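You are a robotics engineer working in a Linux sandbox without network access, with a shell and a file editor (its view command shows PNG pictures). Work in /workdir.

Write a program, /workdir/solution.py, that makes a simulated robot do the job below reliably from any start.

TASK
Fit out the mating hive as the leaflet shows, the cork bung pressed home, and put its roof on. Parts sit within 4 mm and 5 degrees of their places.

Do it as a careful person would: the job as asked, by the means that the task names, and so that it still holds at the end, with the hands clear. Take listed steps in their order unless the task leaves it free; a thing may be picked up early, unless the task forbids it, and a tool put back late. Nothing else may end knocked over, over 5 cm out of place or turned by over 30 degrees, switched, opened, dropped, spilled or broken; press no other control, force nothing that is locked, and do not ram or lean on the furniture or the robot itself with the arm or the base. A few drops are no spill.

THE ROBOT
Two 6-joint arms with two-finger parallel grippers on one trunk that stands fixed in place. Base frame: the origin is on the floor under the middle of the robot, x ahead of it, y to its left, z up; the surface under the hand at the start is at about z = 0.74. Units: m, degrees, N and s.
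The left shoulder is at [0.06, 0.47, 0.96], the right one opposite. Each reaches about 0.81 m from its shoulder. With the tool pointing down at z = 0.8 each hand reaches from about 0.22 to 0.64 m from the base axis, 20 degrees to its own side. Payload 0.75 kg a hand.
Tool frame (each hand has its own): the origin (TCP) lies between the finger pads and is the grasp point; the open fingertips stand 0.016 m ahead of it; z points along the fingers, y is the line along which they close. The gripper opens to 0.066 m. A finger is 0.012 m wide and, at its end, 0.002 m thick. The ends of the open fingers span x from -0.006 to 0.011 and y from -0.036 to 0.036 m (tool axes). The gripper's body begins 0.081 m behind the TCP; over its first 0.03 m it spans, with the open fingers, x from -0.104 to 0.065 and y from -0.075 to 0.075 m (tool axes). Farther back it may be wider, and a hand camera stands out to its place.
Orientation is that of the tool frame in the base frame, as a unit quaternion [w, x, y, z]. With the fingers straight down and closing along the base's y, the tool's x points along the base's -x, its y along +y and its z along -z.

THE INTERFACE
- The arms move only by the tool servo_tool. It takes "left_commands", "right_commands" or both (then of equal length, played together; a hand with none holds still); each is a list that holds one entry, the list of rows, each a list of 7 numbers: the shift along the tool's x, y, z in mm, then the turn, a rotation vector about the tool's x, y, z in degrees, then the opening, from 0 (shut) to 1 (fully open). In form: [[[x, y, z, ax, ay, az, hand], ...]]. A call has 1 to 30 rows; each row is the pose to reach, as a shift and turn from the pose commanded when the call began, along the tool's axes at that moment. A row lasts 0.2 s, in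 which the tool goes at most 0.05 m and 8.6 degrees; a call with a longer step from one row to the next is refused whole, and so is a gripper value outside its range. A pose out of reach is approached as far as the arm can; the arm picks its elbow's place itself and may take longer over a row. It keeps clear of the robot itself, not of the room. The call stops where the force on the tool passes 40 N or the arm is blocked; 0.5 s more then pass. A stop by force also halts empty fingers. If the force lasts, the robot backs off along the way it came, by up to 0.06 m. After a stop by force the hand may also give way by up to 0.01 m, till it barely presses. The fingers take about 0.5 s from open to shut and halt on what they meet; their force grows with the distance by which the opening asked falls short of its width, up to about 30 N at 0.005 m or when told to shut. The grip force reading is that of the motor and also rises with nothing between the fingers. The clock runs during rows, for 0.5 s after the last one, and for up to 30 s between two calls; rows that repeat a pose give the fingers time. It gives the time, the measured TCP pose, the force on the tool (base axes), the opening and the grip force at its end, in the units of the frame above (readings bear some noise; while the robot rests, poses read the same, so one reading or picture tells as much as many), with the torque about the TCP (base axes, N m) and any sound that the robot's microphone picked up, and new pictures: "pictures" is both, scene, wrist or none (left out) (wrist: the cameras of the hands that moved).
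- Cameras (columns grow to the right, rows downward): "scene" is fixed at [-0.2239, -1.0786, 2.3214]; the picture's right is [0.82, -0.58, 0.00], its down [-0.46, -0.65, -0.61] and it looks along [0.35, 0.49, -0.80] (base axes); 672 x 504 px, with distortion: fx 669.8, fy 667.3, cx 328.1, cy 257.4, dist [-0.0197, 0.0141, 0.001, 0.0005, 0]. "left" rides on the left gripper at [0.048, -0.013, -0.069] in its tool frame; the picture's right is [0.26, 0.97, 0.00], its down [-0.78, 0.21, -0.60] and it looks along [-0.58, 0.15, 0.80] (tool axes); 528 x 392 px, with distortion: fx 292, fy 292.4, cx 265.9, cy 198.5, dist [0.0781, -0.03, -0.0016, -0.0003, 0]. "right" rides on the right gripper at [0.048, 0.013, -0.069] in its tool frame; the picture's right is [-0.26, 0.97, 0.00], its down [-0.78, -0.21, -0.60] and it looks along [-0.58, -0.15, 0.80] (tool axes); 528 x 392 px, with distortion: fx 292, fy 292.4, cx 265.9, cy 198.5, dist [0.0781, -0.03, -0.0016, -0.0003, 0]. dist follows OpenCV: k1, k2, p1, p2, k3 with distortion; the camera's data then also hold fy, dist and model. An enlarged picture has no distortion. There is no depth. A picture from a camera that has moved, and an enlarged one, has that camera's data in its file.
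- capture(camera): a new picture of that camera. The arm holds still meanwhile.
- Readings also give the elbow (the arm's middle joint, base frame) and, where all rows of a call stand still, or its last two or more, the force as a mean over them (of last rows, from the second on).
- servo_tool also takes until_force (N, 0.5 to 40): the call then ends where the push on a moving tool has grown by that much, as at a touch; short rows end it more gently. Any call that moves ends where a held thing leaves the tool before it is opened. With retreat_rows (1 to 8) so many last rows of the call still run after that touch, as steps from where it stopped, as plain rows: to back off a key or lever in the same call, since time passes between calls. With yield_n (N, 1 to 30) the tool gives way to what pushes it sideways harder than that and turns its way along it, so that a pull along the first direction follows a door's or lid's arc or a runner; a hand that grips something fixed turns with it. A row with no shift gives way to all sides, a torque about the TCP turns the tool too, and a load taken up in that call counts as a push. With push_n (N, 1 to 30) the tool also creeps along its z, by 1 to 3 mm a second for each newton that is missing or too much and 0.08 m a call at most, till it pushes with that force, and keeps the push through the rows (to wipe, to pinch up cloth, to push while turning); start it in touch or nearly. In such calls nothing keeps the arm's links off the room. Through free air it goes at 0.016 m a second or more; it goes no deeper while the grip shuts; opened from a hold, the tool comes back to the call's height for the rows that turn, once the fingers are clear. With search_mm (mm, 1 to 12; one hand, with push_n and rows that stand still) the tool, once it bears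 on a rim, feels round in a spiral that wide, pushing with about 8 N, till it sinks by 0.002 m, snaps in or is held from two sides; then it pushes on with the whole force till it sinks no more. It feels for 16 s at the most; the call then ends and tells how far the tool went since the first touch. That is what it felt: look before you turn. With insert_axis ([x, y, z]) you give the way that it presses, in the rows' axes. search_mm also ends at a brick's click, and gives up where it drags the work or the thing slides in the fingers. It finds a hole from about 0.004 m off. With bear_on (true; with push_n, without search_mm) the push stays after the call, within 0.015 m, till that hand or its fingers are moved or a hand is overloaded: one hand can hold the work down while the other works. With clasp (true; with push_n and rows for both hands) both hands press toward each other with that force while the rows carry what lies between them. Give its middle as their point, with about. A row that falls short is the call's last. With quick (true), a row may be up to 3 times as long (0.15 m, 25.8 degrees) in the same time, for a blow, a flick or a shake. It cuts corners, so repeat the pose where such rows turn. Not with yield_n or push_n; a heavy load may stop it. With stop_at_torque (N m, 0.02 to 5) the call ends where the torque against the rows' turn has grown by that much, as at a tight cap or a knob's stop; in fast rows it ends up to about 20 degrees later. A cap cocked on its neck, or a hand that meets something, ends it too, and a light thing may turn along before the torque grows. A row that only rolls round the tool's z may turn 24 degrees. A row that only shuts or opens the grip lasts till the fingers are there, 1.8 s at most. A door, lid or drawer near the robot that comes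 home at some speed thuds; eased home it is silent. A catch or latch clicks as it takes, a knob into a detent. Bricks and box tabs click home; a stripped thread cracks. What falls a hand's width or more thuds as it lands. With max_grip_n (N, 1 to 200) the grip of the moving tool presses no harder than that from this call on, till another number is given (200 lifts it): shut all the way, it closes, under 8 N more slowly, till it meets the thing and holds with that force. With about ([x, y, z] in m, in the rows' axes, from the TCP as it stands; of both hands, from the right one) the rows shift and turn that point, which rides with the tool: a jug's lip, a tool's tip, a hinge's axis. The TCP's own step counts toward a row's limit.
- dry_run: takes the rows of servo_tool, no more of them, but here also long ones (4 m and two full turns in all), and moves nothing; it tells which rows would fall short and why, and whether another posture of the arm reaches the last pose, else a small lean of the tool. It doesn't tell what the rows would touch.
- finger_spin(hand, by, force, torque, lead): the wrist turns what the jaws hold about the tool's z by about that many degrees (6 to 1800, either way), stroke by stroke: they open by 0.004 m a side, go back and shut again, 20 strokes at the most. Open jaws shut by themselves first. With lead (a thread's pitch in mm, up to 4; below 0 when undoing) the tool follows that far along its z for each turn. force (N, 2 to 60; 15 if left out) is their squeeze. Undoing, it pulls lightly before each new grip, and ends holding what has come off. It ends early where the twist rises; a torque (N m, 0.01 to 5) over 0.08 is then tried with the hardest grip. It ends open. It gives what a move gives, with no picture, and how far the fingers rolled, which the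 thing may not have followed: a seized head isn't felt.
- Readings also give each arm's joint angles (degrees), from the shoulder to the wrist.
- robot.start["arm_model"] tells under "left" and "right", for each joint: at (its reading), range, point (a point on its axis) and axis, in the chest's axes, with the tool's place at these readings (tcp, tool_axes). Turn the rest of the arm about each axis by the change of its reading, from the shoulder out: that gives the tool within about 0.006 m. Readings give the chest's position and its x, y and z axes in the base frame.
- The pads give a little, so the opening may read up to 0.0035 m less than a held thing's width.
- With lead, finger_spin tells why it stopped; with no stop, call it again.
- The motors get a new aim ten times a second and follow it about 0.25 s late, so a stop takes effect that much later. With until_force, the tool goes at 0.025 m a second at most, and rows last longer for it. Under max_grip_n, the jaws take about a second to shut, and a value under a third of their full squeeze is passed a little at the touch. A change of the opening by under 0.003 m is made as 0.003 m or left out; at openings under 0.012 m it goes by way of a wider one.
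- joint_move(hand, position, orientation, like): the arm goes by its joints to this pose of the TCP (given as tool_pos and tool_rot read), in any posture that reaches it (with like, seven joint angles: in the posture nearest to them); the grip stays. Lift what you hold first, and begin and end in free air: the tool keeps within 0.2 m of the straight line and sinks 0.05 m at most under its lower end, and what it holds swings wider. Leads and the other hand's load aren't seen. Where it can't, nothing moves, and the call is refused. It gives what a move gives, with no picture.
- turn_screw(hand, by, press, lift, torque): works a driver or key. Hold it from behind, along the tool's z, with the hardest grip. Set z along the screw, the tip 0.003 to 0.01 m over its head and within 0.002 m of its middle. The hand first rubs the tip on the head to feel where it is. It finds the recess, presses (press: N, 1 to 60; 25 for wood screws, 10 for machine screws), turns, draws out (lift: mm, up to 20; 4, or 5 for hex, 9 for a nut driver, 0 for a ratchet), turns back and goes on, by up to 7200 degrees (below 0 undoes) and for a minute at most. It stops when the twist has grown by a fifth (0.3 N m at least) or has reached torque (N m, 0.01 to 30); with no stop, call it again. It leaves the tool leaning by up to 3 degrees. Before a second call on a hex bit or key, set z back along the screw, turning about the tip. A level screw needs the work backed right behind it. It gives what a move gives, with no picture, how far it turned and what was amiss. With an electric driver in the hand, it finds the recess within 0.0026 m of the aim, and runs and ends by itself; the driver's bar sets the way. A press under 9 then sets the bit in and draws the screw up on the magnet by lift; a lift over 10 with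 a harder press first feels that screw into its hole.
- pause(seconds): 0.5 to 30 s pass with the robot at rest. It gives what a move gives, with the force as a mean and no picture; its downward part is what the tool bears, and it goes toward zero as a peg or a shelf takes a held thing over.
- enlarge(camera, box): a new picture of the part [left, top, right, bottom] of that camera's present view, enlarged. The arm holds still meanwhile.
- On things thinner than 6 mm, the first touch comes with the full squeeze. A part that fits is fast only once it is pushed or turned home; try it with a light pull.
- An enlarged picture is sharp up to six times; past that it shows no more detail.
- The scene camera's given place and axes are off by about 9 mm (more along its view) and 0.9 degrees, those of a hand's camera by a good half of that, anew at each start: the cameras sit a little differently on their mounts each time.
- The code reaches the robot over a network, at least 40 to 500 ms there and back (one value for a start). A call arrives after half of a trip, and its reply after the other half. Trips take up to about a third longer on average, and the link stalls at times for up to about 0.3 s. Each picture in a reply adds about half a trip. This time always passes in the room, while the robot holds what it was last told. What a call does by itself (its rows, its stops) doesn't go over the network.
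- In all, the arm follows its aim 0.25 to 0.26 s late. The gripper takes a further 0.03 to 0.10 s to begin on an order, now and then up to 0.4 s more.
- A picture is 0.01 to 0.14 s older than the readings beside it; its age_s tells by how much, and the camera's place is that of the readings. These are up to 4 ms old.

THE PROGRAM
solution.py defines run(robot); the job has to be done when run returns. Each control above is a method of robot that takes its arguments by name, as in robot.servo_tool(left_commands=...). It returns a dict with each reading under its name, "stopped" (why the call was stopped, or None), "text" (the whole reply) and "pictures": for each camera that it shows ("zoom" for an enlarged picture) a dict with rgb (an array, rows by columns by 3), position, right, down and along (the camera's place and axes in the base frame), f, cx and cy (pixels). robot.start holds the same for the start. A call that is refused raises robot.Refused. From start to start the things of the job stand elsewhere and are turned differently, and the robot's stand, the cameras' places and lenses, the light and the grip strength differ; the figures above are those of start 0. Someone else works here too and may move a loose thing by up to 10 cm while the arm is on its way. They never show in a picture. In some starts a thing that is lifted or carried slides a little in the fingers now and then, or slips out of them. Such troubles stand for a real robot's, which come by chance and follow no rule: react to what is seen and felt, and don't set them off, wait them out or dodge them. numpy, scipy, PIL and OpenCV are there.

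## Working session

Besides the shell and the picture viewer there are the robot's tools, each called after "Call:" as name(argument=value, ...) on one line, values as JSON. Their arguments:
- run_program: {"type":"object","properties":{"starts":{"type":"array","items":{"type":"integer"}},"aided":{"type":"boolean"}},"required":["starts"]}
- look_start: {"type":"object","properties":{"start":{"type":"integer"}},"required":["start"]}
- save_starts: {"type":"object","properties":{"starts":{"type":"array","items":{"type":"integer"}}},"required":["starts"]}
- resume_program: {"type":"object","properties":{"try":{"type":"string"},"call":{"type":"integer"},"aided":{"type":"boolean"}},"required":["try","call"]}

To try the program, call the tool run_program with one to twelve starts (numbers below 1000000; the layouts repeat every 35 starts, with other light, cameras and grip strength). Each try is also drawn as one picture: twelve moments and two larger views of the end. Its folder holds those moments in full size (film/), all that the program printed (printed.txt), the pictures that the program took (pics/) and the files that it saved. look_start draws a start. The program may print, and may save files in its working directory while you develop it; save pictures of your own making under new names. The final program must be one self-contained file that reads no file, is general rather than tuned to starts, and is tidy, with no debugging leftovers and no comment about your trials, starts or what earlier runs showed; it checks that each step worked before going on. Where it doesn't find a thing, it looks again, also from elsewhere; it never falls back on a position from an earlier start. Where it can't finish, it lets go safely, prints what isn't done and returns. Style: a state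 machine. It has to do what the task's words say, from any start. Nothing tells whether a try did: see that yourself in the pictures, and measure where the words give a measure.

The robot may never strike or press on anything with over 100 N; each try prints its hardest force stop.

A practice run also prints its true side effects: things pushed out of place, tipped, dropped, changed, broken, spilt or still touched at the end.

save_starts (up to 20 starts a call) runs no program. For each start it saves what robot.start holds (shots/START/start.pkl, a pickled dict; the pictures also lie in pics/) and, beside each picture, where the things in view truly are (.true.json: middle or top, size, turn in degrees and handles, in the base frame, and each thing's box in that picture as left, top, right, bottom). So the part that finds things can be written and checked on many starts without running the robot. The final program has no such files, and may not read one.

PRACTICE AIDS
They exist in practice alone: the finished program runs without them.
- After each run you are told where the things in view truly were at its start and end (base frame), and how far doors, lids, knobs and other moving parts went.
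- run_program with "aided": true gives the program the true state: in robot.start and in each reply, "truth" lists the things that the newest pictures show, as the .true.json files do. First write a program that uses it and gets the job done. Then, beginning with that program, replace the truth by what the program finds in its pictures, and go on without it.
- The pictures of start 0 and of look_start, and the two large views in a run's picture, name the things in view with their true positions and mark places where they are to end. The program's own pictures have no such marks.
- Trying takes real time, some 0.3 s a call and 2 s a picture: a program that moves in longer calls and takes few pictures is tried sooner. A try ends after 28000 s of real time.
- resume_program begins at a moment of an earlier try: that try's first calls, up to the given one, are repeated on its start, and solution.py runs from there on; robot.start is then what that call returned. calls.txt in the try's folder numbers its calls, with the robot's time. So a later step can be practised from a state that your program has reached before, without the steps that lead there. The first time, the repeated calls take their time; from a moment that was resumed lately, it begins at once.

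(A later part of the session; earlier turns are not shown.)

```bash
cd /workdir; cat src/f_cell.py; cat src/b_parts.py
```

```text
# ------------------------------------------------------------------------------------------- cell

ROOM, SLACK = 4.5, 2.0      # between a finger and a thing before it is taken, and once it is let go
GRAZE = 2.5                 # by which the balls round a hand may cut into a body before the hand itself does
OVERHEAD = BENCH + 145      # over all the job's things, wherever they may have been pushed to


class Stuck(Exception):
    """No way was found to do something."""


class Cell:
    """The arms and things on the bench, and free ways between them."""

    def __init__(self, robot):
        self.robot, self.belief, kinds = robot, Belief(), catalogue()
        self.arms = left, right = [Arm(robot, self.belief, side) for side in ('left', 'right')]
        left.other, right.other = right, left
        self.things = [Thing(self.belief, name, kinds[name]) for name in ['box', 'stand', 'block'] + [step[0] for step in STEPS]]
        self.box, self.stand, self.block, *self.parts = self.things
        self.vessels = self.things[:3]      # these are dragged, never lifted
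        for thing, x in zip([thing for thing in self.parts if thing.name in ('excluder', 'frame')], STAND_SLOTS):
            thing.rest(Site(self.stand, shift(x, 0, BAR_TOP), STAND_GATES), 0.8)
        self.fitted, self.backs, self.room, self.corner = [], [570.0, 700.0], [], None
        self.bound_room()

    def bound_room(self):
        """Whatever else stands on the bench stands behind the job's things, so keep in front of them."""
        for thing in self.things:
            if thing.site:
                side = int(thing.pose[1, 3] < 250)
                self.backs[side] = max(self.backs[side], apply(thing.pose, thing.shape.corners)[:, 0].max() + 20)
        solids = [cuboid(200, 1200, -1200, 1200, 600, BENCH), cuboid(-200, 140, -300, 300, 600, 1000)]
        for x, (y0, y1, top) in zip(self.backs, ((260, 1200, 970), (-1200, 260, 1120))):
            solids.append(prism([(x, BENCH), (x + 0.3 * (top - BENCH), top), (1200, top), (1200, BENCH)], 1, y0, y1))
        self.room = [(Shape([(solid, 'room')], gap=2000), EYE4) for solid in solids]

    def bound_bench(self):
        """The bench is sure to reach as far to the front and to the right as the things on it do."""
        self.corner = np.vstack([apply(T, shape.corners)[:, :2] for shape, T in self.bodies()] + [(400, -620)]).min(0)

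    def come_to_rest(self):
        """An arm creeps on a little after a move, so wait and read it again."""
        if any(arm.creeping for arm in self.arms):
            reply = self.robot.pause(seconds=0.5)
            for arm in self.arms:
                arm.read(reply)
                arm.creeping = False

    def task(self):
        """The part that is to be fitted next, and its site."""
        name, base, local = STEPS[len(self.fitted)]
        things = [thing for thing in self.parts if thing.name == name and thing not in self.fitted]
        site = Site(next(thing for thing in self.things if thing.name == base), local, things[0].kind.gates)
        return min(things, key=lambda thing: (not thing.lifted, apart(thing.pose, site.pose)[0])), site

    def on_bench(self):
        """The things that are known to stand on the bench itself."""
        return [thing for thing in self.things if thing.site and not thing.site.base]

    def contents(self, base):
        return [thing for thing in self.things if base in thing.bases]

    def bodies(self, *but):
        return [(thing.shape, thing.pose) for thing in self.things if thing.known and thing not in but]

    def obstacles(self, arm):
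        return self.room + self.bodies(arm.held) + arm.other.bodies()

    @staticmethod
    def gaps(arm, q, bodies, opening=None):
        """The clearance of an arm and of what it holds at each set of readings."""
        return clearance(*arm.laden_balls(q, opening), bodies, 40.0)

    def widest_opening(self, arm, T, width, most=OPEN):
        """How far the jaws may be open at T and just over it, for a grip of this width."""
        q, bodies = arm.solve(shift(z=[0, 8, 16, 28]) @ T), self.obstacles(arm)
        openings = np.minimum(width + 2 * np.array([OPEN, 14, 10, 7, ROOM]), min(most, OPEN))
        return max(openings, key=lambda opening: min(self.gaps(arm, q, bodies, opening).min(), 9))

    def route(self, arm, goal, opening, rooms=(22, 9)):
        """Waypoints of a way to these readings with one of these rooms all round, or None."""
        bodies = self.obstacles(arm)
        first, last = self.gaps(arm, np.array([arm.q, goal]), bodies, opening)
        if last < -GRAZE - 1:
            return None

        def free(path, room):
            fine = subdivided(np.vstack([arm.q, path]), 12, 4)
            gain = room / 11 * np.arange(len(fine))
            needed = np.minimum(room, np.minimum(first + gain, last + gain[::-1]) - 2)
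            return (self.gaps(arm, fine, bodies, opening) >= needed).all()

        def lifted(q):
            T = arm.frames(q)[2]
            inward = (arm.shoulder - T)[:2, 3] / norm((arm.shoulder - T)[:2, 3])
            steps = [(0, 0), (50, 0), (40, 60), (110, 0), (110, 90), (180, 60), (200, 160), (40, 180)]
            tries = arm.solve(np.array([shift(*(back * inward), up) @ T for up, back in steps]))
            return [via for k, via in enumerate(tries) if k == 0 or np.isfinite(strain(via))]

        def price(path):
            centres, radii = arm.laden_balls(path[:2], opening)
            low = np.maximum(0, OVERHEAD - (centres[..., 2] - radii).min(1)).sum()
            return row_shares(np.vstack([arm.q, path]), 30, 8).sum() + low * min(far / 1000, 0.2)

        far = norm((arm.frames(goal)[2] - arm.tool.pose)[:2, 3])
        paths = sorted((np.array([a, b, goal]) for a in lifted(arm.q) for b in lifted(goal)), key=price)
        random = np.random.default_rng(0)
        paths += [np.insert(path, 1, (path[0] + path[1]) / 2 + random.normal(0, (25, 15, 15, 20, 20, 40)), 0) for path in paths]
        return next((path for room in rooms for path in paths if np.isfinite(strain(path[1:-2])).all() and free(path, room)), None)

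    def travel(self, arm, T, opening=OPEN):
        """Take the tool to T, with the jaws open if they are empty. The other arm makes way if need be."""
        goal, jaws = arm.solve(T), None if arm.held else opening
        path = self.route(arm, goal, jaws, (22,))
        if path is None or not arm.other.held and self.gaps(arm, goal, arm.other.bodies(), jaws) < 39:
            if not arm.other.held:
                self.park(arm.other)
            path = self.route(arm, goal, jaws)
        if path is None:
            raise Stuck(f'no free way for the {arm.side} arm')
        arm.swing(path, jaws)

    def stand_aside(self, arm, point):
        """Swing an arm with what it holds away from a point, so that the other hand's camera gets a free view."""
        heading, back, up = grid(np.array([10, -15, -40]) * arm.sign, (0, 80, 160), (20, 80))
        tools = arm.shoulder @ turn('z', heading) @ shift(-back, 0, up) @ turn('z', -arm.q[0]) @ inv(arm.shoulder) @ arm.tool.pose
        q, far = arm.solve(tools), norm(tools[:, :2, 3] - point[:2], axis=1)
        self.travel(arm, tools[(strain(q) - self.gaps(arm, q, self.obstacles(arm)) / 2 - far / 40).argmin()])

    def park(self, arm):
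        goal = arm.solve(shift(240, 560 * arm.sign, 1080) @ turn('y', -15) @ DOWN)
        path = self.route(arm, goal, OPEN)
        if path is None:
            raise Stuck(f'the {arm.side} arm cannot withdraw')
        if norm(arm.q - goal) > 5:
            arm.swing(path, None if arm.held else OPEN)


class Eyes:
    """The cameras. A look enlarges a thing and corrects the belief by what the picture shows."""
    GOOD, FAINT = 0.42, {'cork': 0.08}      # the score of a match that counts, and an allowance for wood on wood

    def __init__(self, cell):
        self.cell, pictures = cell, cell.robot.start['pictures']
        self.lenses = {arm.side: View.of(pictures[arm.side]) for arm in cell.arms}
        self.cameras = {arm.side: arm.camera for arm in cell.arms}

    def screens(self, name, *but):
        """All that may hide something from a camera, in that camera's frame."""
        bodies = self.cell.bodies(*but) + [body for arm in self.cell.arms for body in arm.bodies(fingers_only=arm.side == name)]
        back = inv(self.cameras[name].pose)
        return [(shape, back @ T) for shape, T in bodies]

    def shoot(self, name, points=None, margin=0.0):
        """A new picture; an enlarged one if these points, in the camera's frame, fill less than the whole."""
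        self.cell.come_to_rest()
        lens, width = self.lenses[name], np.inf
        if points is not None:
            uv, scale = lens.pixels(points), lens.focal / np.median(points[:, 2])
            span = ((np.ptp(uv, axis=0) + 2 * margin * scale) / lens.size).max()
            width = max(span, 1 / 6, scale / 3.5)
        if width > 0.85:
            picture = self.cell.robot.capture(camera=name)['pictures'][name]
        else:
            half = width * lens.size / 2
            centre = np.clip((uv.min(0) + uv.max(0)) / 2, half, lens.size - half)
            box = np.r_[centre - half, centre + half].round().astype(int).tolist()
            picture = self.cell.robot.enlarge(camera=name, box=box)['pictures']['zoom']
        return View.of(picture)

    def accept(self, name, node, shape, match, noise=0.0):
        """Correct the belief by a match. Errors of the model itself count as noise, most of all along the view."""
        middle = apply(match.pose, shape.middle)[0]
        ray = match.pose[:3, :3].T @ middle / norm(middle)
        noise = noise + spread_in(shift(*shape.middle), 0.15, 0.1 + 6 / shape.radius)
        noise[:3, :3] += np.outer(ray, ray) * (0.12 * norm(middle) / shape.radius) ** 2
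        self.cell.belief.correct(node, self.cameras[name], match, noise)

    def calibrate(self, arm):
        """Find how a hand's camera sits, from its open fingers."""
        shape = Shape([solid for side in (-1, 1) for solid in finger_solids(side, arm.opening / 2)], gap=1)
        view, doubt = self.shoot(arm.side), arm.tool.doubt(arm.camera)
        silhouette = View(np.maximum(view.rgb, 55), view.focal, view.centre)
        matches = [silhouette.match(shape, shift(z=depth) @ inv(arm.camera.local), doubt, []) for depth in (-8, 0, 8)]
        match = max(filter(None, matches), key=lambda match: match.score, default=None)
        if match and match.score > 0.62:
            self.accept(arm.side, arm.tool, shape, match)
            arm.calibrated = True

    def follow(self, name, view, thing):
        """Match a thing in a picture: True if it is found, False if it is missing, None if too little of it is in view."""
        camera, screens = self.cameras[name], self.screens(name, thing)
        M, doubt = thing.seen_from(camera)[0], thing.doubt(camera) + spread(0.3, 0.2)
        if thing.shape.lengths[view.samples(thing.shape, M, screens)].sum() < 40 + thing.shape.radius:
            return None
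        slip, thing.sightline = thing.play(5), camera.pose[:3, :3] @ M[:3, 3] / norm(M[:3, 3])
        good = self.GOOD - self.FAINT.get(thing.name, 0) + np.interp(thing.vagueness(camera), (4, 12), (0, 0.08))
        near, far = (view.match(thing.shape, M, covariance, screens) for covariance in (doubt, doubt + slip))
        if near and (near.score < good or surprise(M, near.pose, doubt) > 30):
            near = None
        if far and far.score > max(self.GOOD + 0.08, near.score - 0.03 if near else 0):
            if not near or far.evidence > near.evidence + min(0.15, 0.06 + surprise(M, far.pose, doubt) / 1500):
                thing.loosen(slip)
                near = far
        thing.missed = not near
        if near:
            own = thing.holder and thing.holder.side == name    # a hand's own camera sees a slip only end on
            self.accept(name, thing, thing.shape, near, thing.play(1) if own else 0.0)
        return bool(near)

    def look(self, name, thing, *others):
        """Enlarge the thing, and follow it and the others in that picture. The result is as that of follow."""
        M = thing.seen_from(self.cameras[name])[0]
        index = self.lenses[name].samples(thing.shape, M, self.screens(name, thing))
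        if thing.shape.lengths[index].sum() < 40 + thing.shape.radius:
            return None
        others = [other for other in others if other and other.known]
        margin = 3 * thing.vagueness(self.cameras[name]) + (35 if others else 12)
        view = self.shoot(name, apply(M, thing.shape.points[index]), margin)
        for other in others:
            self.follow(name, view, other)
        return self.follow(name, view, thing)

    def overlook(self, arm, point, distance, heading=0):
        """Bring an arm's camera high over a point, to look down on it as steeply as the arm allows."""
        ahead = np.degrees(np.arctan2(*(point - arm.shoulder[:3, 3])[1::-1])) + heading
        swerve, pitch, scale, roll = grid((-40, -20, 0, 20, 40), (84, 76, 68, 60, 50, 40), (0.85, 1, 1.2), (-30, 0, 30))
        aimed = shift(*point) @ turn('z', ahead + swerve - 90) @ turn('x', -90 - pitch) @ shift(z=-distance * scale)
        tools = aimed @ turn('z', roll + 15 * arm.sign) @ turn('x', -4) @ inv(arm.camera.local)
        q = arm.solve(tools)
        cost = strain(q) + (90 - pitch) / 12 + np.abs(swerve) / 60 + np.abs(roll) / 60 + 4 * np.abs(scale - 1)
        cost[(tools[:, 2, 3] < BENCH + 170) | (self.cell.gaps(arm, q, self.cell.room, OPEN) < 30)] = np.inf
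        if np.isinf(cost.min()):
            raise Stuck(f'the {arm.side} arm cannot look there')
        self.cell.travel(arm, tools[cost.argmin()])

    def inspect(self, thing):
        """Bring a free hand's camera to a good view of a thing, and tell whether the thing is seen there."""
        views = [(*self.vantage(arm, thing, [thing.pose]), arm) for arm in self.cell.arms if not arm.held]
        for _, T, arm in sorted(views, key=lambda view: view[0]):
            if T is not None:
                self.cell.travel(arm, T)
                seen = self.look(arm.side, thing, *thing.bases[::-1])
                if seen is not None:
                    return seen
        return False

    def vantage(self, arm, thing, poses, later=()):
        """The cost and the tool pose of the best view for an arm's camera on a thing at these poses.

        The bodies in later stand about then. A slip in the fingers shows best along their line of closing,
        and a thing at rest is best seen from another side than last time."""
        target = np.mean([apply(T, thing.shape.middle)[0] for T in poses], 0)
        heading, pitch, distance, roll = grid(np.arange(0, 360, 15), (22, 35, 50, 65), (210, 290, 380, 480, 600), (-40, 0, 40, 180))
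        aimed = shift(*target) @ turn('z', heading - 90) @ turn('x', -90 - pitch) @ shift(z=-distance)
        cameras = aimed @ turn('z', roll + 180) @ turn('x', -8)
        tools = cameras @ inv(arm.camera.local)
        q = arm.solve(tools)
        cost = strain(q) + distance / 250 + 3 * np.maximum(0, 2.3 * thing.shape.radius / distance - 1) + np.abs(q - arm.q).sum(1) / 400
        weight, direction = (-4, thing.holder.tool.pose[:3, 1]) if thing.holder else (3, thing.sightline)
        cost += weight * (aimed[:, :3, 2] @ direction) ** 2
        cost[tools[:, 2, 3] < BENCH + 130] = np.inf
        keep = np.argsort(cost)[:min(350, np.isfinite(cost).sum())]
        screens = self.cell.bodies(thing) + arm.other.bodies() + list(later)
        if len(keep):
            keep = keep[self.cell.gaps(arm, q[keep], self.cell.obstacles(arm) + list(later), OPEN) > 30]
        if not len(keep):
            return np.inf, None
        probes = thing.shape.probes[::1 + len(thing.shape.probes) // 50]
        eyes = np.repeat(cameras[keep, :3, 3], len(probes), 0)
        for T in poses:
            seen = ~hidden(np.tile(apply(T, probes), (len(keep), 1)), eyes, screens + [(thing.shape, T)])
            cost[keep] -= 2 / len(poses) * np.log(seen.reshape(len(keep), -1).mean(1) + 0.02)
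        best = keep[cost[keep].argmin()]
        return cost[best], tools[best]


# ------------------------------------------------------------------------------------------ parts

UP, FRONT = (0, 0, 1), (0, -1, 0)
PINCH = shift(2.8, 0, 12)           # where the fingertips hold a thing, in the tool's frame
DOWN = turn('y', 180)               # the tool points down and closes along y
HALF_TURN, ROUND = turn('z', [0, 180]), turn('z', np.arange(0, 360, 15))
BAR_TOP = 123.4                     # of a frame that hangs in the box or in the stand
STAND_SLOTS, STAND_GATES = (75, 25, -25, -75), (110, 12.5)

Grip = namedtuple('Grip', 'tool width cost leeway', defaults=(0.0,))
Kind = namedtuple('Kind', 'shape symmetry grips rests gates berths falls', defaults=(EYE4[None], (), (EYE4,), (), (), ()))


def grips(point, heading, width, leans, cost=0.0, upright=0, cants=(0,)):
    """Tool poses that pinch a point across the heading, leaning about the line of closing, or canted against it."""
    return [Grip(shift(*point) @ turn('z', heading) @ turn('y', lean) @ turn('x', cant) @ DOWN @ flip @ inv(PINCH), width,
                 cost + ((lean - upright) / 30) ** 2 + abs(cant) / 2) for lean in leans for cant in cants for flip in HALF_TURN]


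def notched_rails(notches, end, foot):
    """The two rails, in the box and in the stand, whose notches take the frames' bars."""
    cuts = [-end] + sorted(x + side * 8.9 for x in notches for side in (-1, 1)) + [end]
    solids = []
    for side in (-1, 1):
        solids.append((cuboid(-end, end, side * 57.5, side * 65.6, foot, 111.6), 'wood'))
        for a, b in zip(cuts[::2], cuts[1::2]):
            tooth = [(a, 111.6), (b, 111.6), (b, 122), (b - 2.6 * (b < end), 124.5), (a + 2.6 * (a > -end), 124.5), (a, 122)]
            solids.append((prism(tooth, 1, side * 57.5, side * 65.6), 'wood'))
    return solids


def box_shape():
    solids = notched_rails((-79, -45, -11, 23), 104.2, 12) + [
        (cuboid(-108, 108, -99.5, 69.5, 0, 12), 'green'), (cuboid(35, 39, -57.5, 57.5, 70, 91.3), 'wood'),
        (cuboid(39, 96, -57.5, 57.5, 70, 77), 'wood')]
    for s in (-1, 1):
        solids += [(cuboid(-108, 108, s * 65.6, s * 69.5, 12, 130.5), 'green'),
                   (cuboid(s * 104.2, s * 108, -65.6, 65.6, 12, 130.5), 'green'),
                   (cuboid(s * 96, s * 104.2, -57.5, 57.5, 12, 124.5), 'wood'),
                   (cuboid(-45 + s * 25.8, -45 + s * 31, -77, -69.5, 12, 70), 'rail'),
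                   (cuboid(-45 + s * 20, -45 + s * 25.8, -77, -73.5, 12, 62), 'rail')]
        guide = [(23 + s * 2.4, 12), (23 + s * 7.4, 12), (23 + s * 7.4, 108), (23 + s * 2.4, 101)]
        solids += [(prism(guide, 1, side * 52.1, side * 57.5), 'wood') for side in (-1, 1)]
    label = prism([(22.5, 46), (68.5, 46), (68.5, 92), (22.5, 92)], 1, -69.5)
    return Shape(solids, [(label, FRONT)], 4)


def stand_shape():
    solids = notched_rails(STAND_SLOTS, 100, 94.3) + [(cuboid(-100, 100, -69.3, 69.3, 0, 7.7), 'wood')]
    for s in (-1, 1):
        solids.append((cuboid(-100, 100, s * 65.6, s * 69.5, 94.3, 124.5), 'wood'))
        solids += [(cuboid(end * 85.2, end * 100, s * 58.2, s * 69.3, 7.7, 94.3), 'wood') for end in (-1, 1)]
    return Shape(solids, gap=4)


def feeder_shape():
    a = np.radians(np.arange(0, 91, 18))
    corner = np.c_[23.3 + 3.7 * np.cos(a), 52.3 + 3.7 * np.sin(a)]
    solids = [(cuboid(-24.1, 24.1, -53.1, 53.1, 0, 4), 'white'), (cuboid(-24.1, 24.1, -1.9, 1.9, 4, 44), 'white')]
    for s in (-1, 1):
        end = np.vstack([corner[1:], corner[1:] * (-1, 1)]) * (1, s)
        solids += [(cuboid(s * 24.1, s * 27, -53.4, 53.4, 2, 44), 'white'), (prism(end, 2, 2, 44), 'white')]
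    return Shape(solids)


def frame_shape():
    solids = [(cuboid(-7.9, 7.9, -64.3, 64.3, -11.2, 0), 'wood'), (cuboid(-5.6, 5.6, -48.7, 48.7, -100.3, -94.9), 'wood'),
              (cuboid(-1, 1, -43.3, 43.3, -94.9, -11.2), 'wax')]
    return Shape(solids + [(cuboid(-5.6, 5.6, s * 43.3, s * 48.7, -94.9, -11.2), 'wood') for s in (-1, 1)])


def catalogue():
    leans = (-45, -35, -24, -12, 0, 12, 24, 35, 45)
    one_way = (0, 12, 24, 35, 45, 55)
    few = (-45, -24, 0, 24, 45)
    bar = [grip for y in (0, -25, 25) for grip in grips((0, y, -4), 90, 15.8, leans, abs(y) / 40)]
    bar += [grip._replace(tool=turn('y', 90) @ grip.tool) for grip in grips((5.6, 0, 6.9), 90, 11.2, (-30, 0, 30), 12)]    # lying flat
    walls = [(x, 63.5 * s, 0) for x in (-62, -28, 6, 48, 75) for s in (-1, 1)] + [(102 * s, y, 90) for y in (-35, 0, 35) for s in (-1, 1)]
    wall = [grip for x, y, heading in walls for grip in grips((x, y, 118), heading, 12, few)]
    rail = [grip for x in (-50, 0, 50) for y in (-63.5, 63.5) for grip in grips((x, y, 118), 0, 12, few)]
    slots = [('stand', shift(x, 0, BAR_TOP), STAND_GATES) for x in STAND_SLOTS]
    plate = [(-22, 0), (22, 0), (24.9, 3), (24.9, 84), (-24.9, 84), (-24.9, 3)]
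    return {
        'box': Kind(box_shape(), grips=wall),
        'stand': Kind(stand_shape(), grips=rail),
        'block': Kind(Shape([(cuboid(-40, 40, -50, 50, 0, 4.5), 'wood'), (cuboid(-40, 40, 0, 50, 4.5, 35), 'wood'),
                             (cuboid(-40, 40, -42, -32.6, 4.5, 35), 'wood'), (cuboid(-40, 40, -27.4, -18, 4.5, 35), 'wood')],
                            [(circle(8.4, 35, 0, 25), UP)]),
                      grips=grips((0, -30, 28), 0, 24, few) + grips((0, 25, 28), 0, 50, few)),
        'feeder': Kind(feeder_shape(), HALF_TURN,
                       grips((0, 0, 35), 0, 3.8, leans + (-55, 55)) + grips((0, 0, 33), 90, 54, leans + (-55, 55), 0.5), gates=(47.5,)),
        'float': Kind(Shape([(lathe((21, 0), (22, 1), (22, 7), (21, 8)), 'wood'), (lathe((7, 8), (7, 34), (5, 36)), 'wood')]),
                      ROUND, grips((0, 0, 26), 0, 14, one_way) + grips((0, 0, 4), 0, 44, (80, 100), 12, 90), gates=(40,)),
        'excluder': Kind(Shape([(cuboid(-7.9, 7.9, -64.3, 64.3, -11.2, 0), 'red'), (cuboid(-1.5, 1.5, -56, 56, -109, -11.2), 'steel')]),
                         HALF_TURN, bar, (), (110, 93.5, 18.5), slots),
        'frame': Kind(frame_shape(), HALF_TURN, bar, (), (107.5, 18.5), slots),
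        'slide': Kind(Shape([(prism(plate, 1, -2.6, 0), 'yellow'), (cuboid(-7.7, 7.7, -25, -2.6, 67, 83), 'yellow')],
                            [(prism([(-15, 4), (15, 4), (15, 22), (-15, 22)], 1, -2.6), FRONT)], 2),
                      grips=grips((0, -15, 75), 90, 15.6, (-65, -55, -45, -35, -24, -12, -4), upright=-20)
                      + grips((0, -15, 75), 90, 15.6, (-135, -115, -95), 8, -95)
                      + grips((0, -3, 66), 90, 49.8, (25, 35, 45, 55), 0.5, 35)
                      + grips((0, -3, 62), 90, 49.8, (70, 90, 110), 0.5, 75, (0, -10, 10, -20, 20)),
                      rests=(turn('x', 71.5), turn('x', -90)), falls=tuple(turn('x', [56, 41, 25, -60])), gates=(117, 56.5),
                      berths=[('block', shift(0, -30, 4.5) @ flip @ shift(y=1.3), (30.5,)) for flip in HALF_TURN]),
        'crown board': Kind(Shape([(cuboid(-103, 103, -64.5, 64.5, 0, 6), 'wood'), (cuboid(-7.3, 7.3, -20.8, 20.8, 6, 23.5), 'red')],
                                  [(circle(11.6, 6, 67.5), UP), (circle(7.6, 6, -62), UP)]),
                            grips=grips((0, 0, 15), 90, 14.6, leans) + grips((0, 0, 15), 0, 42, leans, 0.6), gates=(6,),
                            berths=[('stand', shift(x, 0, 124.5) @ turn('z', a), ()) for x in (-40, 0, 40) for a in (60, 90, 120)]),
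        'cork': Kind(Shape([(lathe((10.5, 0), (11.5, 6)), 'plain'), (lathe((15, 6), (15, 20), (13, 22)), 'wood')], gap=2),
                     ROUND, grips((0, 0, 14.5), 0, 30, one_way), gates=(6,)),
        'cage': Kind(Shape([(lathe((6.8, 0), (6.8, 50)), 'orange'), (lathe((10.9, 50), (10.9, 65), (8.9, 67)), 'orange')], gap=2),
                     ROUND, grips((0, 0, 58.5), 0, 21.8, one_way) + grips((0, 0, 58.5), 0, 21.8, (70, 85, 100), 3, 70),
                     rests=(EYE4, turn('x', 85.3)), falls=(turn('x', 55),), gates=(50,), berths=[('block', shift(0, 25, 4.5), (30.5,))]),
        'roof': Kind(Shape([(cuboid(-119.9, 119.9, -81.6, 81.6, 34.6, 40.2), 'zinc'), (cuboid(-117.7, 117.7, -79, 79, 0, 34.6), 'skirt'),
                            (cuboid(-28.8, 28.8, -6.4, 6.4, 40.2, 61.3), 'red')], gap=4), HALF_TURN,
                     grips((0, 0, 52), 0, 16.5, leans) + grips((0, 0, 52), 90, 57.6, leans, 1.0), gates=(27, 9.5)),
    }


# The leaflet's steps: each part, what it goes into, and where. The box has the feeder at +x and its entrance at -y.
STEPS = [('feeder', 'box', shift(67.5, 0, 77.3)),
         ('float', 'feeder', shift(0, -27.6, 4.1)), ('float', 'feeder', shift(0, 27.6, 4.1)),
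         ('excluder', 'box', shift(23, 0, BAR_TOP)),
         ('frame', 'box', shift(-11, 0, BAR_TOP)), ('frame', 'box', shift(-45, 0, BAR_TOP)), ('frame', 'box', shift(-79, 0, BAR_TOP)),
         ('slide', 'box', shift(-45, -70.2, 13.5)),
         ('crown board', 'box', shift(0, 0, 124.6)),
         ('cork', 'crown board', shift(67.5, 0, 0)), ('cage', 'crown board', shift(-62, 0, -44)),
         ('roof', 'box', shift(0, 0, 121))]
```

```bash
cd /workdir; ls runs | tail -30; sed -n 228,240p src/h_find.py; sed -n 1,50p src/j_job.py; cat dev/drops.py; cat dev/hooks.py
```

```text
019_start180
019_start181
019_start184
019_start185
019_start186
019_start189
019_start192
019_start193
020_start20
020_start21
020_start22
020_start23
020_start24
020_start25
020_start26
020_start27
020_start28
020_start29
020_start30
020_start31
021_start20
021_start24
022_start24
024_start211
024_start212
024_start215
024_start217
024_start220
024_start237
024_start55
    if len(thing.kind.rests) == 1 or len(thing.kind.symmetry) > 1:
        return []
    (x, y, _), heading = apply(T, thing.shape.middle)[0], np.degrees(np.arctan2(T[1, 0], T[0, 0]))
    poses = [on_bench(thing.shape, rest, x, y, heading + flip) for rest in thing.kind.rests + thing.kind.falls for flip in (0, 180)]
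    return [other for other in poses if apart(other, T)[1] > 12]


def settled(thing, T):
    """The pose nearest to T in which the thing lies on the bench."""
    up = UP if T[2, 2] > 0.96 else T[2, :3]
    axis = np.cross(T[:3, :3] @ up, UP)
    rotation = pose(rotation=Rotation.from_rotvec(axis).as_matrix() @ T[:3, :3])
    return on_bench(thing.shape, rotation, *apply(T, thing.shape.middle)[0, :2], 0)


# -------------------------------------------------------------------------------------------- job

class Lost(Exception):
    """A thing is not where it was believed to be."""


class Job:
    """The state machine. Each state is a method that returns the next state."""
    TROUBLES, SETBACKS, LEGS = 25, 4, 16    # troubles borne in all and before starting over; grasps for one step
    NUDGES = (0, 0), (0, 0), (1, 0), (-1, 0), (0, 1), (0, -1), (0, 0)

    def __init__(self, robot):
        self.cell = Cell(robot)
        self.eyes, self.planner = Eyes(self.cell), Planner(self.cell)
        self.finder, self.stager = Finder(self.cell, self.eyes), Stager(self.cell, self.planner)
        self.thing = self.goals = self.legs = self.site = self.trouble = self.failure = None
        self.troubles = self.setbacks = self.surveys = self.attempts = 0
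        self.haunts, self.pressed = [], False

    def run(self):
        state = self.survey
        while state:
            try:
                state = state()
            except (Lost, Stuck, Stopped, ValueError, self.cell.robot.Refused) as trouble:
                self.trouble, self.troubles, self.setbacks = trouble, self.troubles + 1, self.setbacks + 1
                state = self.recover if self.troubles < self.TROUBLES + 5 else self.let_go

    # -- deciding

    def survey(self):
        self.thing, self.surveys, self.setbacks = None, self.surveys + 1, 0
        self.finder.survey()
        if not self.finder.agreed() and self.surveys < 3:
            return self.start_over
        self.cell.bound_bench()
        return self.choose

    def start_over(self):
        """Something has been mistaken, so drop all that is believed of the arms and of where things stand."""
        for arm in self.cell.arms:
            with suppress(Stuck):
                self.cell.park(arm)
        for arm in self.cell.arms:
            arm.unlearn()
        for thing in self.cell.on_bench():
            thing.forget()
        return self.survey
# dev: let things fall on purpose, to practise the recovery
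import zlib
_carry, _rummage, _give_up = Job.carry, Finder.rummage, Job.give_up
def rummage(self, name, view, thing, lenience):
    DEV['sought'] = thing; t = time.process_time(); cell = self.cell
    DEV.setdefault('data', []).append(dict(call=DEV['calls'], name=name, thing=cell.things.index(thing), rgb=view.rgb, focal=view.focal, centre=view.centre, C=self.eyes.cameras[name].pose, lenience=lenience,
        things=[(x.name, x.known, x.pose) for x in cell.things], arms=[(a.q, a.opening, a.tool.pose) for a in cell.arms], truth=DEV.get('truth')))
    _rummage(self, name, view, thing, lenience)
    log('RUMMAGE', thing.name, thing.known, thing.bases, truth_error(thing), '%.0fs' % (time.process_time() - t))
Finder.rummage = rummage
def carry(self):
    thing, (arm, grip, site) = self.thing, self.legs[0]
    rng = DEV.setdefault('rng', np.random.default_rng(zlib.crc32(self.cell.robot.start['pictures']['scene']['rgb'].tobytes())))
    done = DEV.setdefault('dropped', set())
    if thing in done or site.gates is None: return _carry(self)
    done.add(thing)
    if rng.random() > DROP_CHANCE.get(thing.name, 0.5): return _carry(self)
    for k in range(200):
        centre = site.pose if k % 2 else self.haunts[0].pose if self.haunts else thing.pose
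        T = shift(*(centre[:2, 3] - thing.pose[:2, 3] + rng.normal(0, 30, 2))) @ thing.pose
        m = apply(T, thing.shape.middle)[0]; T = shift(*m) @ turn('z', rng.normal(0, 40)) @ shift(*-m) @ T
        if rng.random() < 0.5: continue
        T[2, 3] = BENCH + 400; bodies = self.cell.room + self.cell.bodies(thing)
        while clearance(apply(T, thing.shape.probes), 0.0, bodies, 60.0) > 14: T[2, 3] -= 4
        T[2, 3] += rng.uniform(10, 30); tool = T @ inv(thing.local); q = arm.solve(tool)
        if strain(q) < DEAR and self.cell.gaps(arm, q, self.cell.room + self.cell.bodies(thing)) > 14 and m[0] > 320: break
    else: return _carry(self)
    self.cell.travel(arm, tool); arm.set_jaws(OPEN); arm.set_jaws(0)
    log('DROP', thing.name, 'from', apply(T, thing.shape.middle)[0]); self.troubles = self.setbacks = 0
    raise Stopped('forced drop')
Job.carry = carry
def give_up(self, reason):
    log('GAVE UP', reason)
    thing = self.cell.task()[0]
    if self.thing and self.thing.holder or thing not in DEV.get('dropped', ()) or thing.name in ('feeder', 'crown board'): return _give_up(self, reason)
    log('SKIP', thing.name); self.cell.fitted.append(thing); DEV.setdefault('skipped', []).append(thing); self.attempts = self.setbacks = self.troubles = 0
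    return self.choose
Job.give_up = give_up
_missing = Finder.missing
Finder.missing = lambda self: [t for t in _missing(self) if t not in DEV.get('skipped', ())]
_look_down = Finder.look_down
def look_down(self, x, y, *a):
    m = self.missing()
    if m and all(t.lifted for t in m) and min(norm(t.pose[:2, 3] - (x, y)) for t in m) > 200: return
    _look_down(self, x, y, *a)
Finder.look_down = look_down
DROP_CHANCE = {'feeder': 0.2, 'crown board': 0.35, 'frame': 0.4, 'float': 0.4, 'cork': 0.8, 'cage': 0.8}
# ======== development hooks (not part of the final program)
import pickle, time, traceback
np.set_printoptions(precision=1, suppress=True, linewidth=200)
LOG, PICS, TRUTH, DEV = [], [], {}, {}
def log(*a):
    LOG.append('%4d %6.1f ' % (DEV.get('calls', 0), DEV.get('time', 0)) + ' '.join(str(x) for x in a))
def deg6(t): return np.r_[t[:3], np.degrees(t[3:])]
class Spy:
    def __init__(self, robot):
        self._r, self.start, self.Refused = robot, robot.start, robot.Refused
        self.note(robot.start)
    def note(self, r):
        if r.get('truth'):
            DEV['truth'] = r['truth']; DEV.setdefault('history', []).append((DEV.get('calls', 0), r['truth']))
            names = {t['name'] for t in r['truth']}
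            for n in names: TRUTH[n] = [t for t in r['truth'] if t['name'] == n] + [t for t in TRUTH.get(n, [])[sum(t['name'] == n for t in r['truth']):]]
        DEV['time'] = r.get('time_s', DEV.get('time', 0)); DEV['reply'] = r
        if 'left_tool_pos' in r: DEV['move'] = r
    def __getattr__(self, name):
        def call(**k):
            DEV['calls'] = DEV.get('calls', 0) + 1
            r = getattr(self._r, name)(**k); self.note(r)
            if r.get('stopped'): log('STOPPED', name, r['stopped'])
            for line in str(r.get('text', '')).splitlines():
                if any(w in line.lower() for w in ('sound', 'heard', 'short', 'slid', 'left the')): log('TEXT', line[:200])
            return r
        return call
def truth_error(thing):
    c = [true_pose(t) for t in DEV.get('truth', []) if NAMES.get(t['name']) == thing.name]
    if not c: return ''
    m = lambda T: apply(T, CENTRE[thing.name])[0]
    T = min(c, key=lambda T: norm(m(T) - m(thing.pose)))
    t = [t for t in DEV['truth'] if NAMES.get(t['name']) == thing.name and np.allclose(true_pose(t), T)][0]
    return 'vs truth %s tilt %s/%.0f' % (m(thing.pose) - m(T), t['tilt'], np.degrees(np.arccos(np.clip(thing.pose[2, 2], -1, 1))))
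def overlay(view, items, label):
    if not PICS or PICS[-1]['view'] is not view:
        if PICS: PICS[-1]['view'] = None
        PICS.append(dict(view=view, jpg=cv2.imencode('.jpg', np.ascontiguousarray(view.rgb[..., ::-1]).astype(np.uint8), [1, 93])[1], focal=view.focal, centre=view.centre, dots=[], label=[], call=DEV.get('calls'), fits=[]))
    PICS[-1]['dots'] += items; PICS[-1]['label'].append(label)
_follow, _match = Eyes.follow, View.match
def match(self, shape, M, covariance, bodies):
    m = _match(self, shape, M, covariance, bodies); DEV.setdefault('scores', []).append('%.2f/%.0f' % (m.score, surprise(M, m.pose, covariance)) if m else '-'); DEV['match'] = m
    return m
def follow(self, name, view, thing):
    cam = self.cameras[name]; before = thing.seen_from(cam)[0]; doubt = thing.doubt(cam); DEV['scores'] = []
    r = _follow(self, name, view, thing); M = thing.seen_from(cam)[0]
    index = view.samples(thing.shape, M, self.screens(name, thing))
    overlay(view, [(view.pixels(apply(M, thing.shape.points[index])).astype(np.float16), r)], '%s %s' % (thing.name, DEV['scores']))
    PICS[-1]['fits'].append(dict(name=thing.name, before=before, after=M, doubt=doubt, camera=name, C=cam.pose, result=r, others=[(t.name, t.pose) for t in self.cell.things if t.known and t is not thing], arms=[(a.q, a.opening, a.tool.pose) for a in self.cell.arms]))
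    log('  pic', len(PICS) - 1, name, thing.name, r, *DEV['scores'], 'len %.0f' % thing.shape.lengths[index].sum(), 'moved', deg6(log6(inv(before) @ M)), truth_error(thing))
    return r
Eyes.follow, View.match = follow, match
def traced(cls, name, text=None):
    f = getattr(cls, name)
    def g(self, *a, **k):
        t = time.process_time(); r = f(self, *a, **k)
        if text: log(text(self, r, *a), '(%.1fs)' % (time.process_time() - t) if time.process_time() - t > 2 else '')
        return r
    g.__name__ = name; setattr(cls, name, g)
def lean(g): return np.degrees(np.arccos(-g.tool[2, 2]))
def show(legs):
    f = lambda l: '%s%d>%s' % (l.arm.side[0].upper(), round(lean(l.grip)), 'air' if l.site.gates is None else l.site.base.name if l.site.base else '(%d,%d)' % tuple(l.site.local[:2, 3]))
    return ' '.join(map(f, legs)) if legs else 'NONE'
traced(Planner, 'plan', lambda s, r, thing, goals: 'PLAN %s %.1f %s' % (thing.name, r[0], show(r[1])))
traced(Arm, 'settle', lambda s, r, T, *a: '    settle %s miss %.1f' % (s.side, s.miss(T)))
traced(Arm, 'swing', lambda s, r, p, *a: '    swing %s off %s' % (s.side, s.q - p[-1]))
traced(Arm, 'set_jaws', lambda s, r, o, *a: '    jaws %s %.0f -> %.1f force %s' % (s.side, o, s.opening, DEV['move'][s.side + '_finger_force']))
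traced(Eyes, 'calibrate', lambda s, r, arm: 'calibrate %s %s %s %s' % (arm.side, arm.calibrated, DEV['scores'][-3:], deg6(log6(inv(arm.mount) @ arm.camera.local))))
traced(Job, 'lower', lambda s, r, arm, h, *a: '  lower %.1f height %.1f at %s' % (h, s.height(), deg6(log6(inv(s.site.pose) @ s.thing.pose))))
traced(Job, 'enter', lambda s, r, arm, g, *a: '  gate %.1f %s height %.1f at %s' % (g, r, s.height(), deg6(log6(inv(s.site.pose) @ s.thing.pose))))
traced(Job, 'check_hold', lambda s, r, arm: '  in hand %s' % deg6(log6(inv(PINCH) @ arm.held.local @ arm.grip.tool @ PINCH)))
traced(Stager, 'better_place', lambda s, r, u: 'STAGE %s' % ((r[0][:2, 3], [t.name for t in r[1]]) if r else None,))
traced(Arm, 'push', lambda s, r, f: '  push %s at %s force %s' % (f, deg6(log6(inv(DEV['job'].site.pose) @ DEV['job'].thing.pose)), DEV['move'][s.side + '_wrist_force']) )
def true_off(thing, site):
    if not site.base: return ''
    root = site.bases[-1]; rel = inv(root.pose) @ site.pose
    R = [true_pose(t) for t in TRUTH.get({v: k for k, v in NAMES.items()}[root.name], [])]
    c = [t for t in DEV.get('truth', []) if NAMES.get(t['name']) == thing.name]
    if not R or not c: return ''
    R = min((R[0] @ h for h in HALF_TURN), key=lambda R: apart(R, root.pose)[1]); want = apply(R @ rel, CENTRE[thing.name])[0]
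    t = min(c, key=lambda t: norm(np.array(t['centre']) * 1000 - want)); W = R @ rel
    return 'TRUE %s tilt %s yaw %.0f' % ((np.array(t['centre']) * 1000 - want) @ R[:3, :3], t['tilt'], (t['yaw'] - np.degrees(np.arctan2(W[1, 0], W[0, 0])) + 90) % 180 - 90)
traced(Job, 'verify', lambda s, r: 'RELEASED %s off %s %s' % (s.thing.name, deg6(log6(inv(s.site.pose) @ s.thing.pose)), true_off(s.thing, s.site)))
Thing.__repr__ = lambda s: s.name
_try_at, _spot = Finder.try_at, Finder.spot
def try_at(self, name, view, shape, T, size):
    r = _try_at(self, name, view, shape, T, size)
    if r[1] and (size < 2 or r[1].score > 0.45):
        ok = r[1].score > self.SURE.get(DEV['sought'].name, 0.5)
        overlay(view, [(view.pixels(apply(r[1].pose, shape.points[view.samples(shape, r[1].pose, self.eyes.screens(name))])).astype(np.float16), ok)], '%s %.2f' % (DEV['sought'].name[:5], r[1].score))
        if size < 2: log('  pic', len(PICS) - 1, name, 'try', DEV['sought'].name, '%.2f %.2f' % (r[0], r[1].score), apply(self.eyes.cameras[name].pose @ r[1].pose, shape.middle)[0])
    return r
def spot(self, name, chart, thing, lenience):
    DEV['sought'] = thing; r = _spot(self, name, chart, thing, lenience)
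    if r: log('FOUND', thing.name, thing.pose[:3, 3], truth_error(thing))
    return r
Finder.try_at, Finder.spot = try_at, spot
traced(Finder, 'look_down', lambda s, r, *a: 'look_down %s missing %s' % (np.array(a), s.missing()))
def stated(name):
    f = getattr(Job, name)
    def g(self, *a):
        log('==', name, self.thing.name if self.thing else '', *a, repr(self.trouble)[:150] if name == 'recover' else ''); return f(self, *a)
    setattr(Job, name, g)
for _n in ('reach', 'grasp', 'drag', 'carry', 'insert', 'shelve', 'release', 'recover', 'seek', 'give_up', 'finish', 'let_go', 'start_over', 'survey'): stated(_n)
def run(robot):
    job = None
    try:
        job = Job(Spy(robot)); DEV['job'] = job
        DEV.get('main', Job.run)(job)
    except BaseException:
        log(traceback.format_exc()); print(traceback.format_exc()[-300:])
    finally:
        for p in PICS: p['view'] = None
        open('log.txt', 'w').write('\n'.join(LOG)); pickle.dump(dict(pics=PICS, data=DEV.get('data'), history=DEV.get('history')), open('log.pkl', 'wb'))
        print('fitted', len(job.cell.fitted) if job else None, 'troubles', job.troubles if job else None, 'calls', DEV.get('calls'), 'cpu %.0f' % time.process_time())
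```

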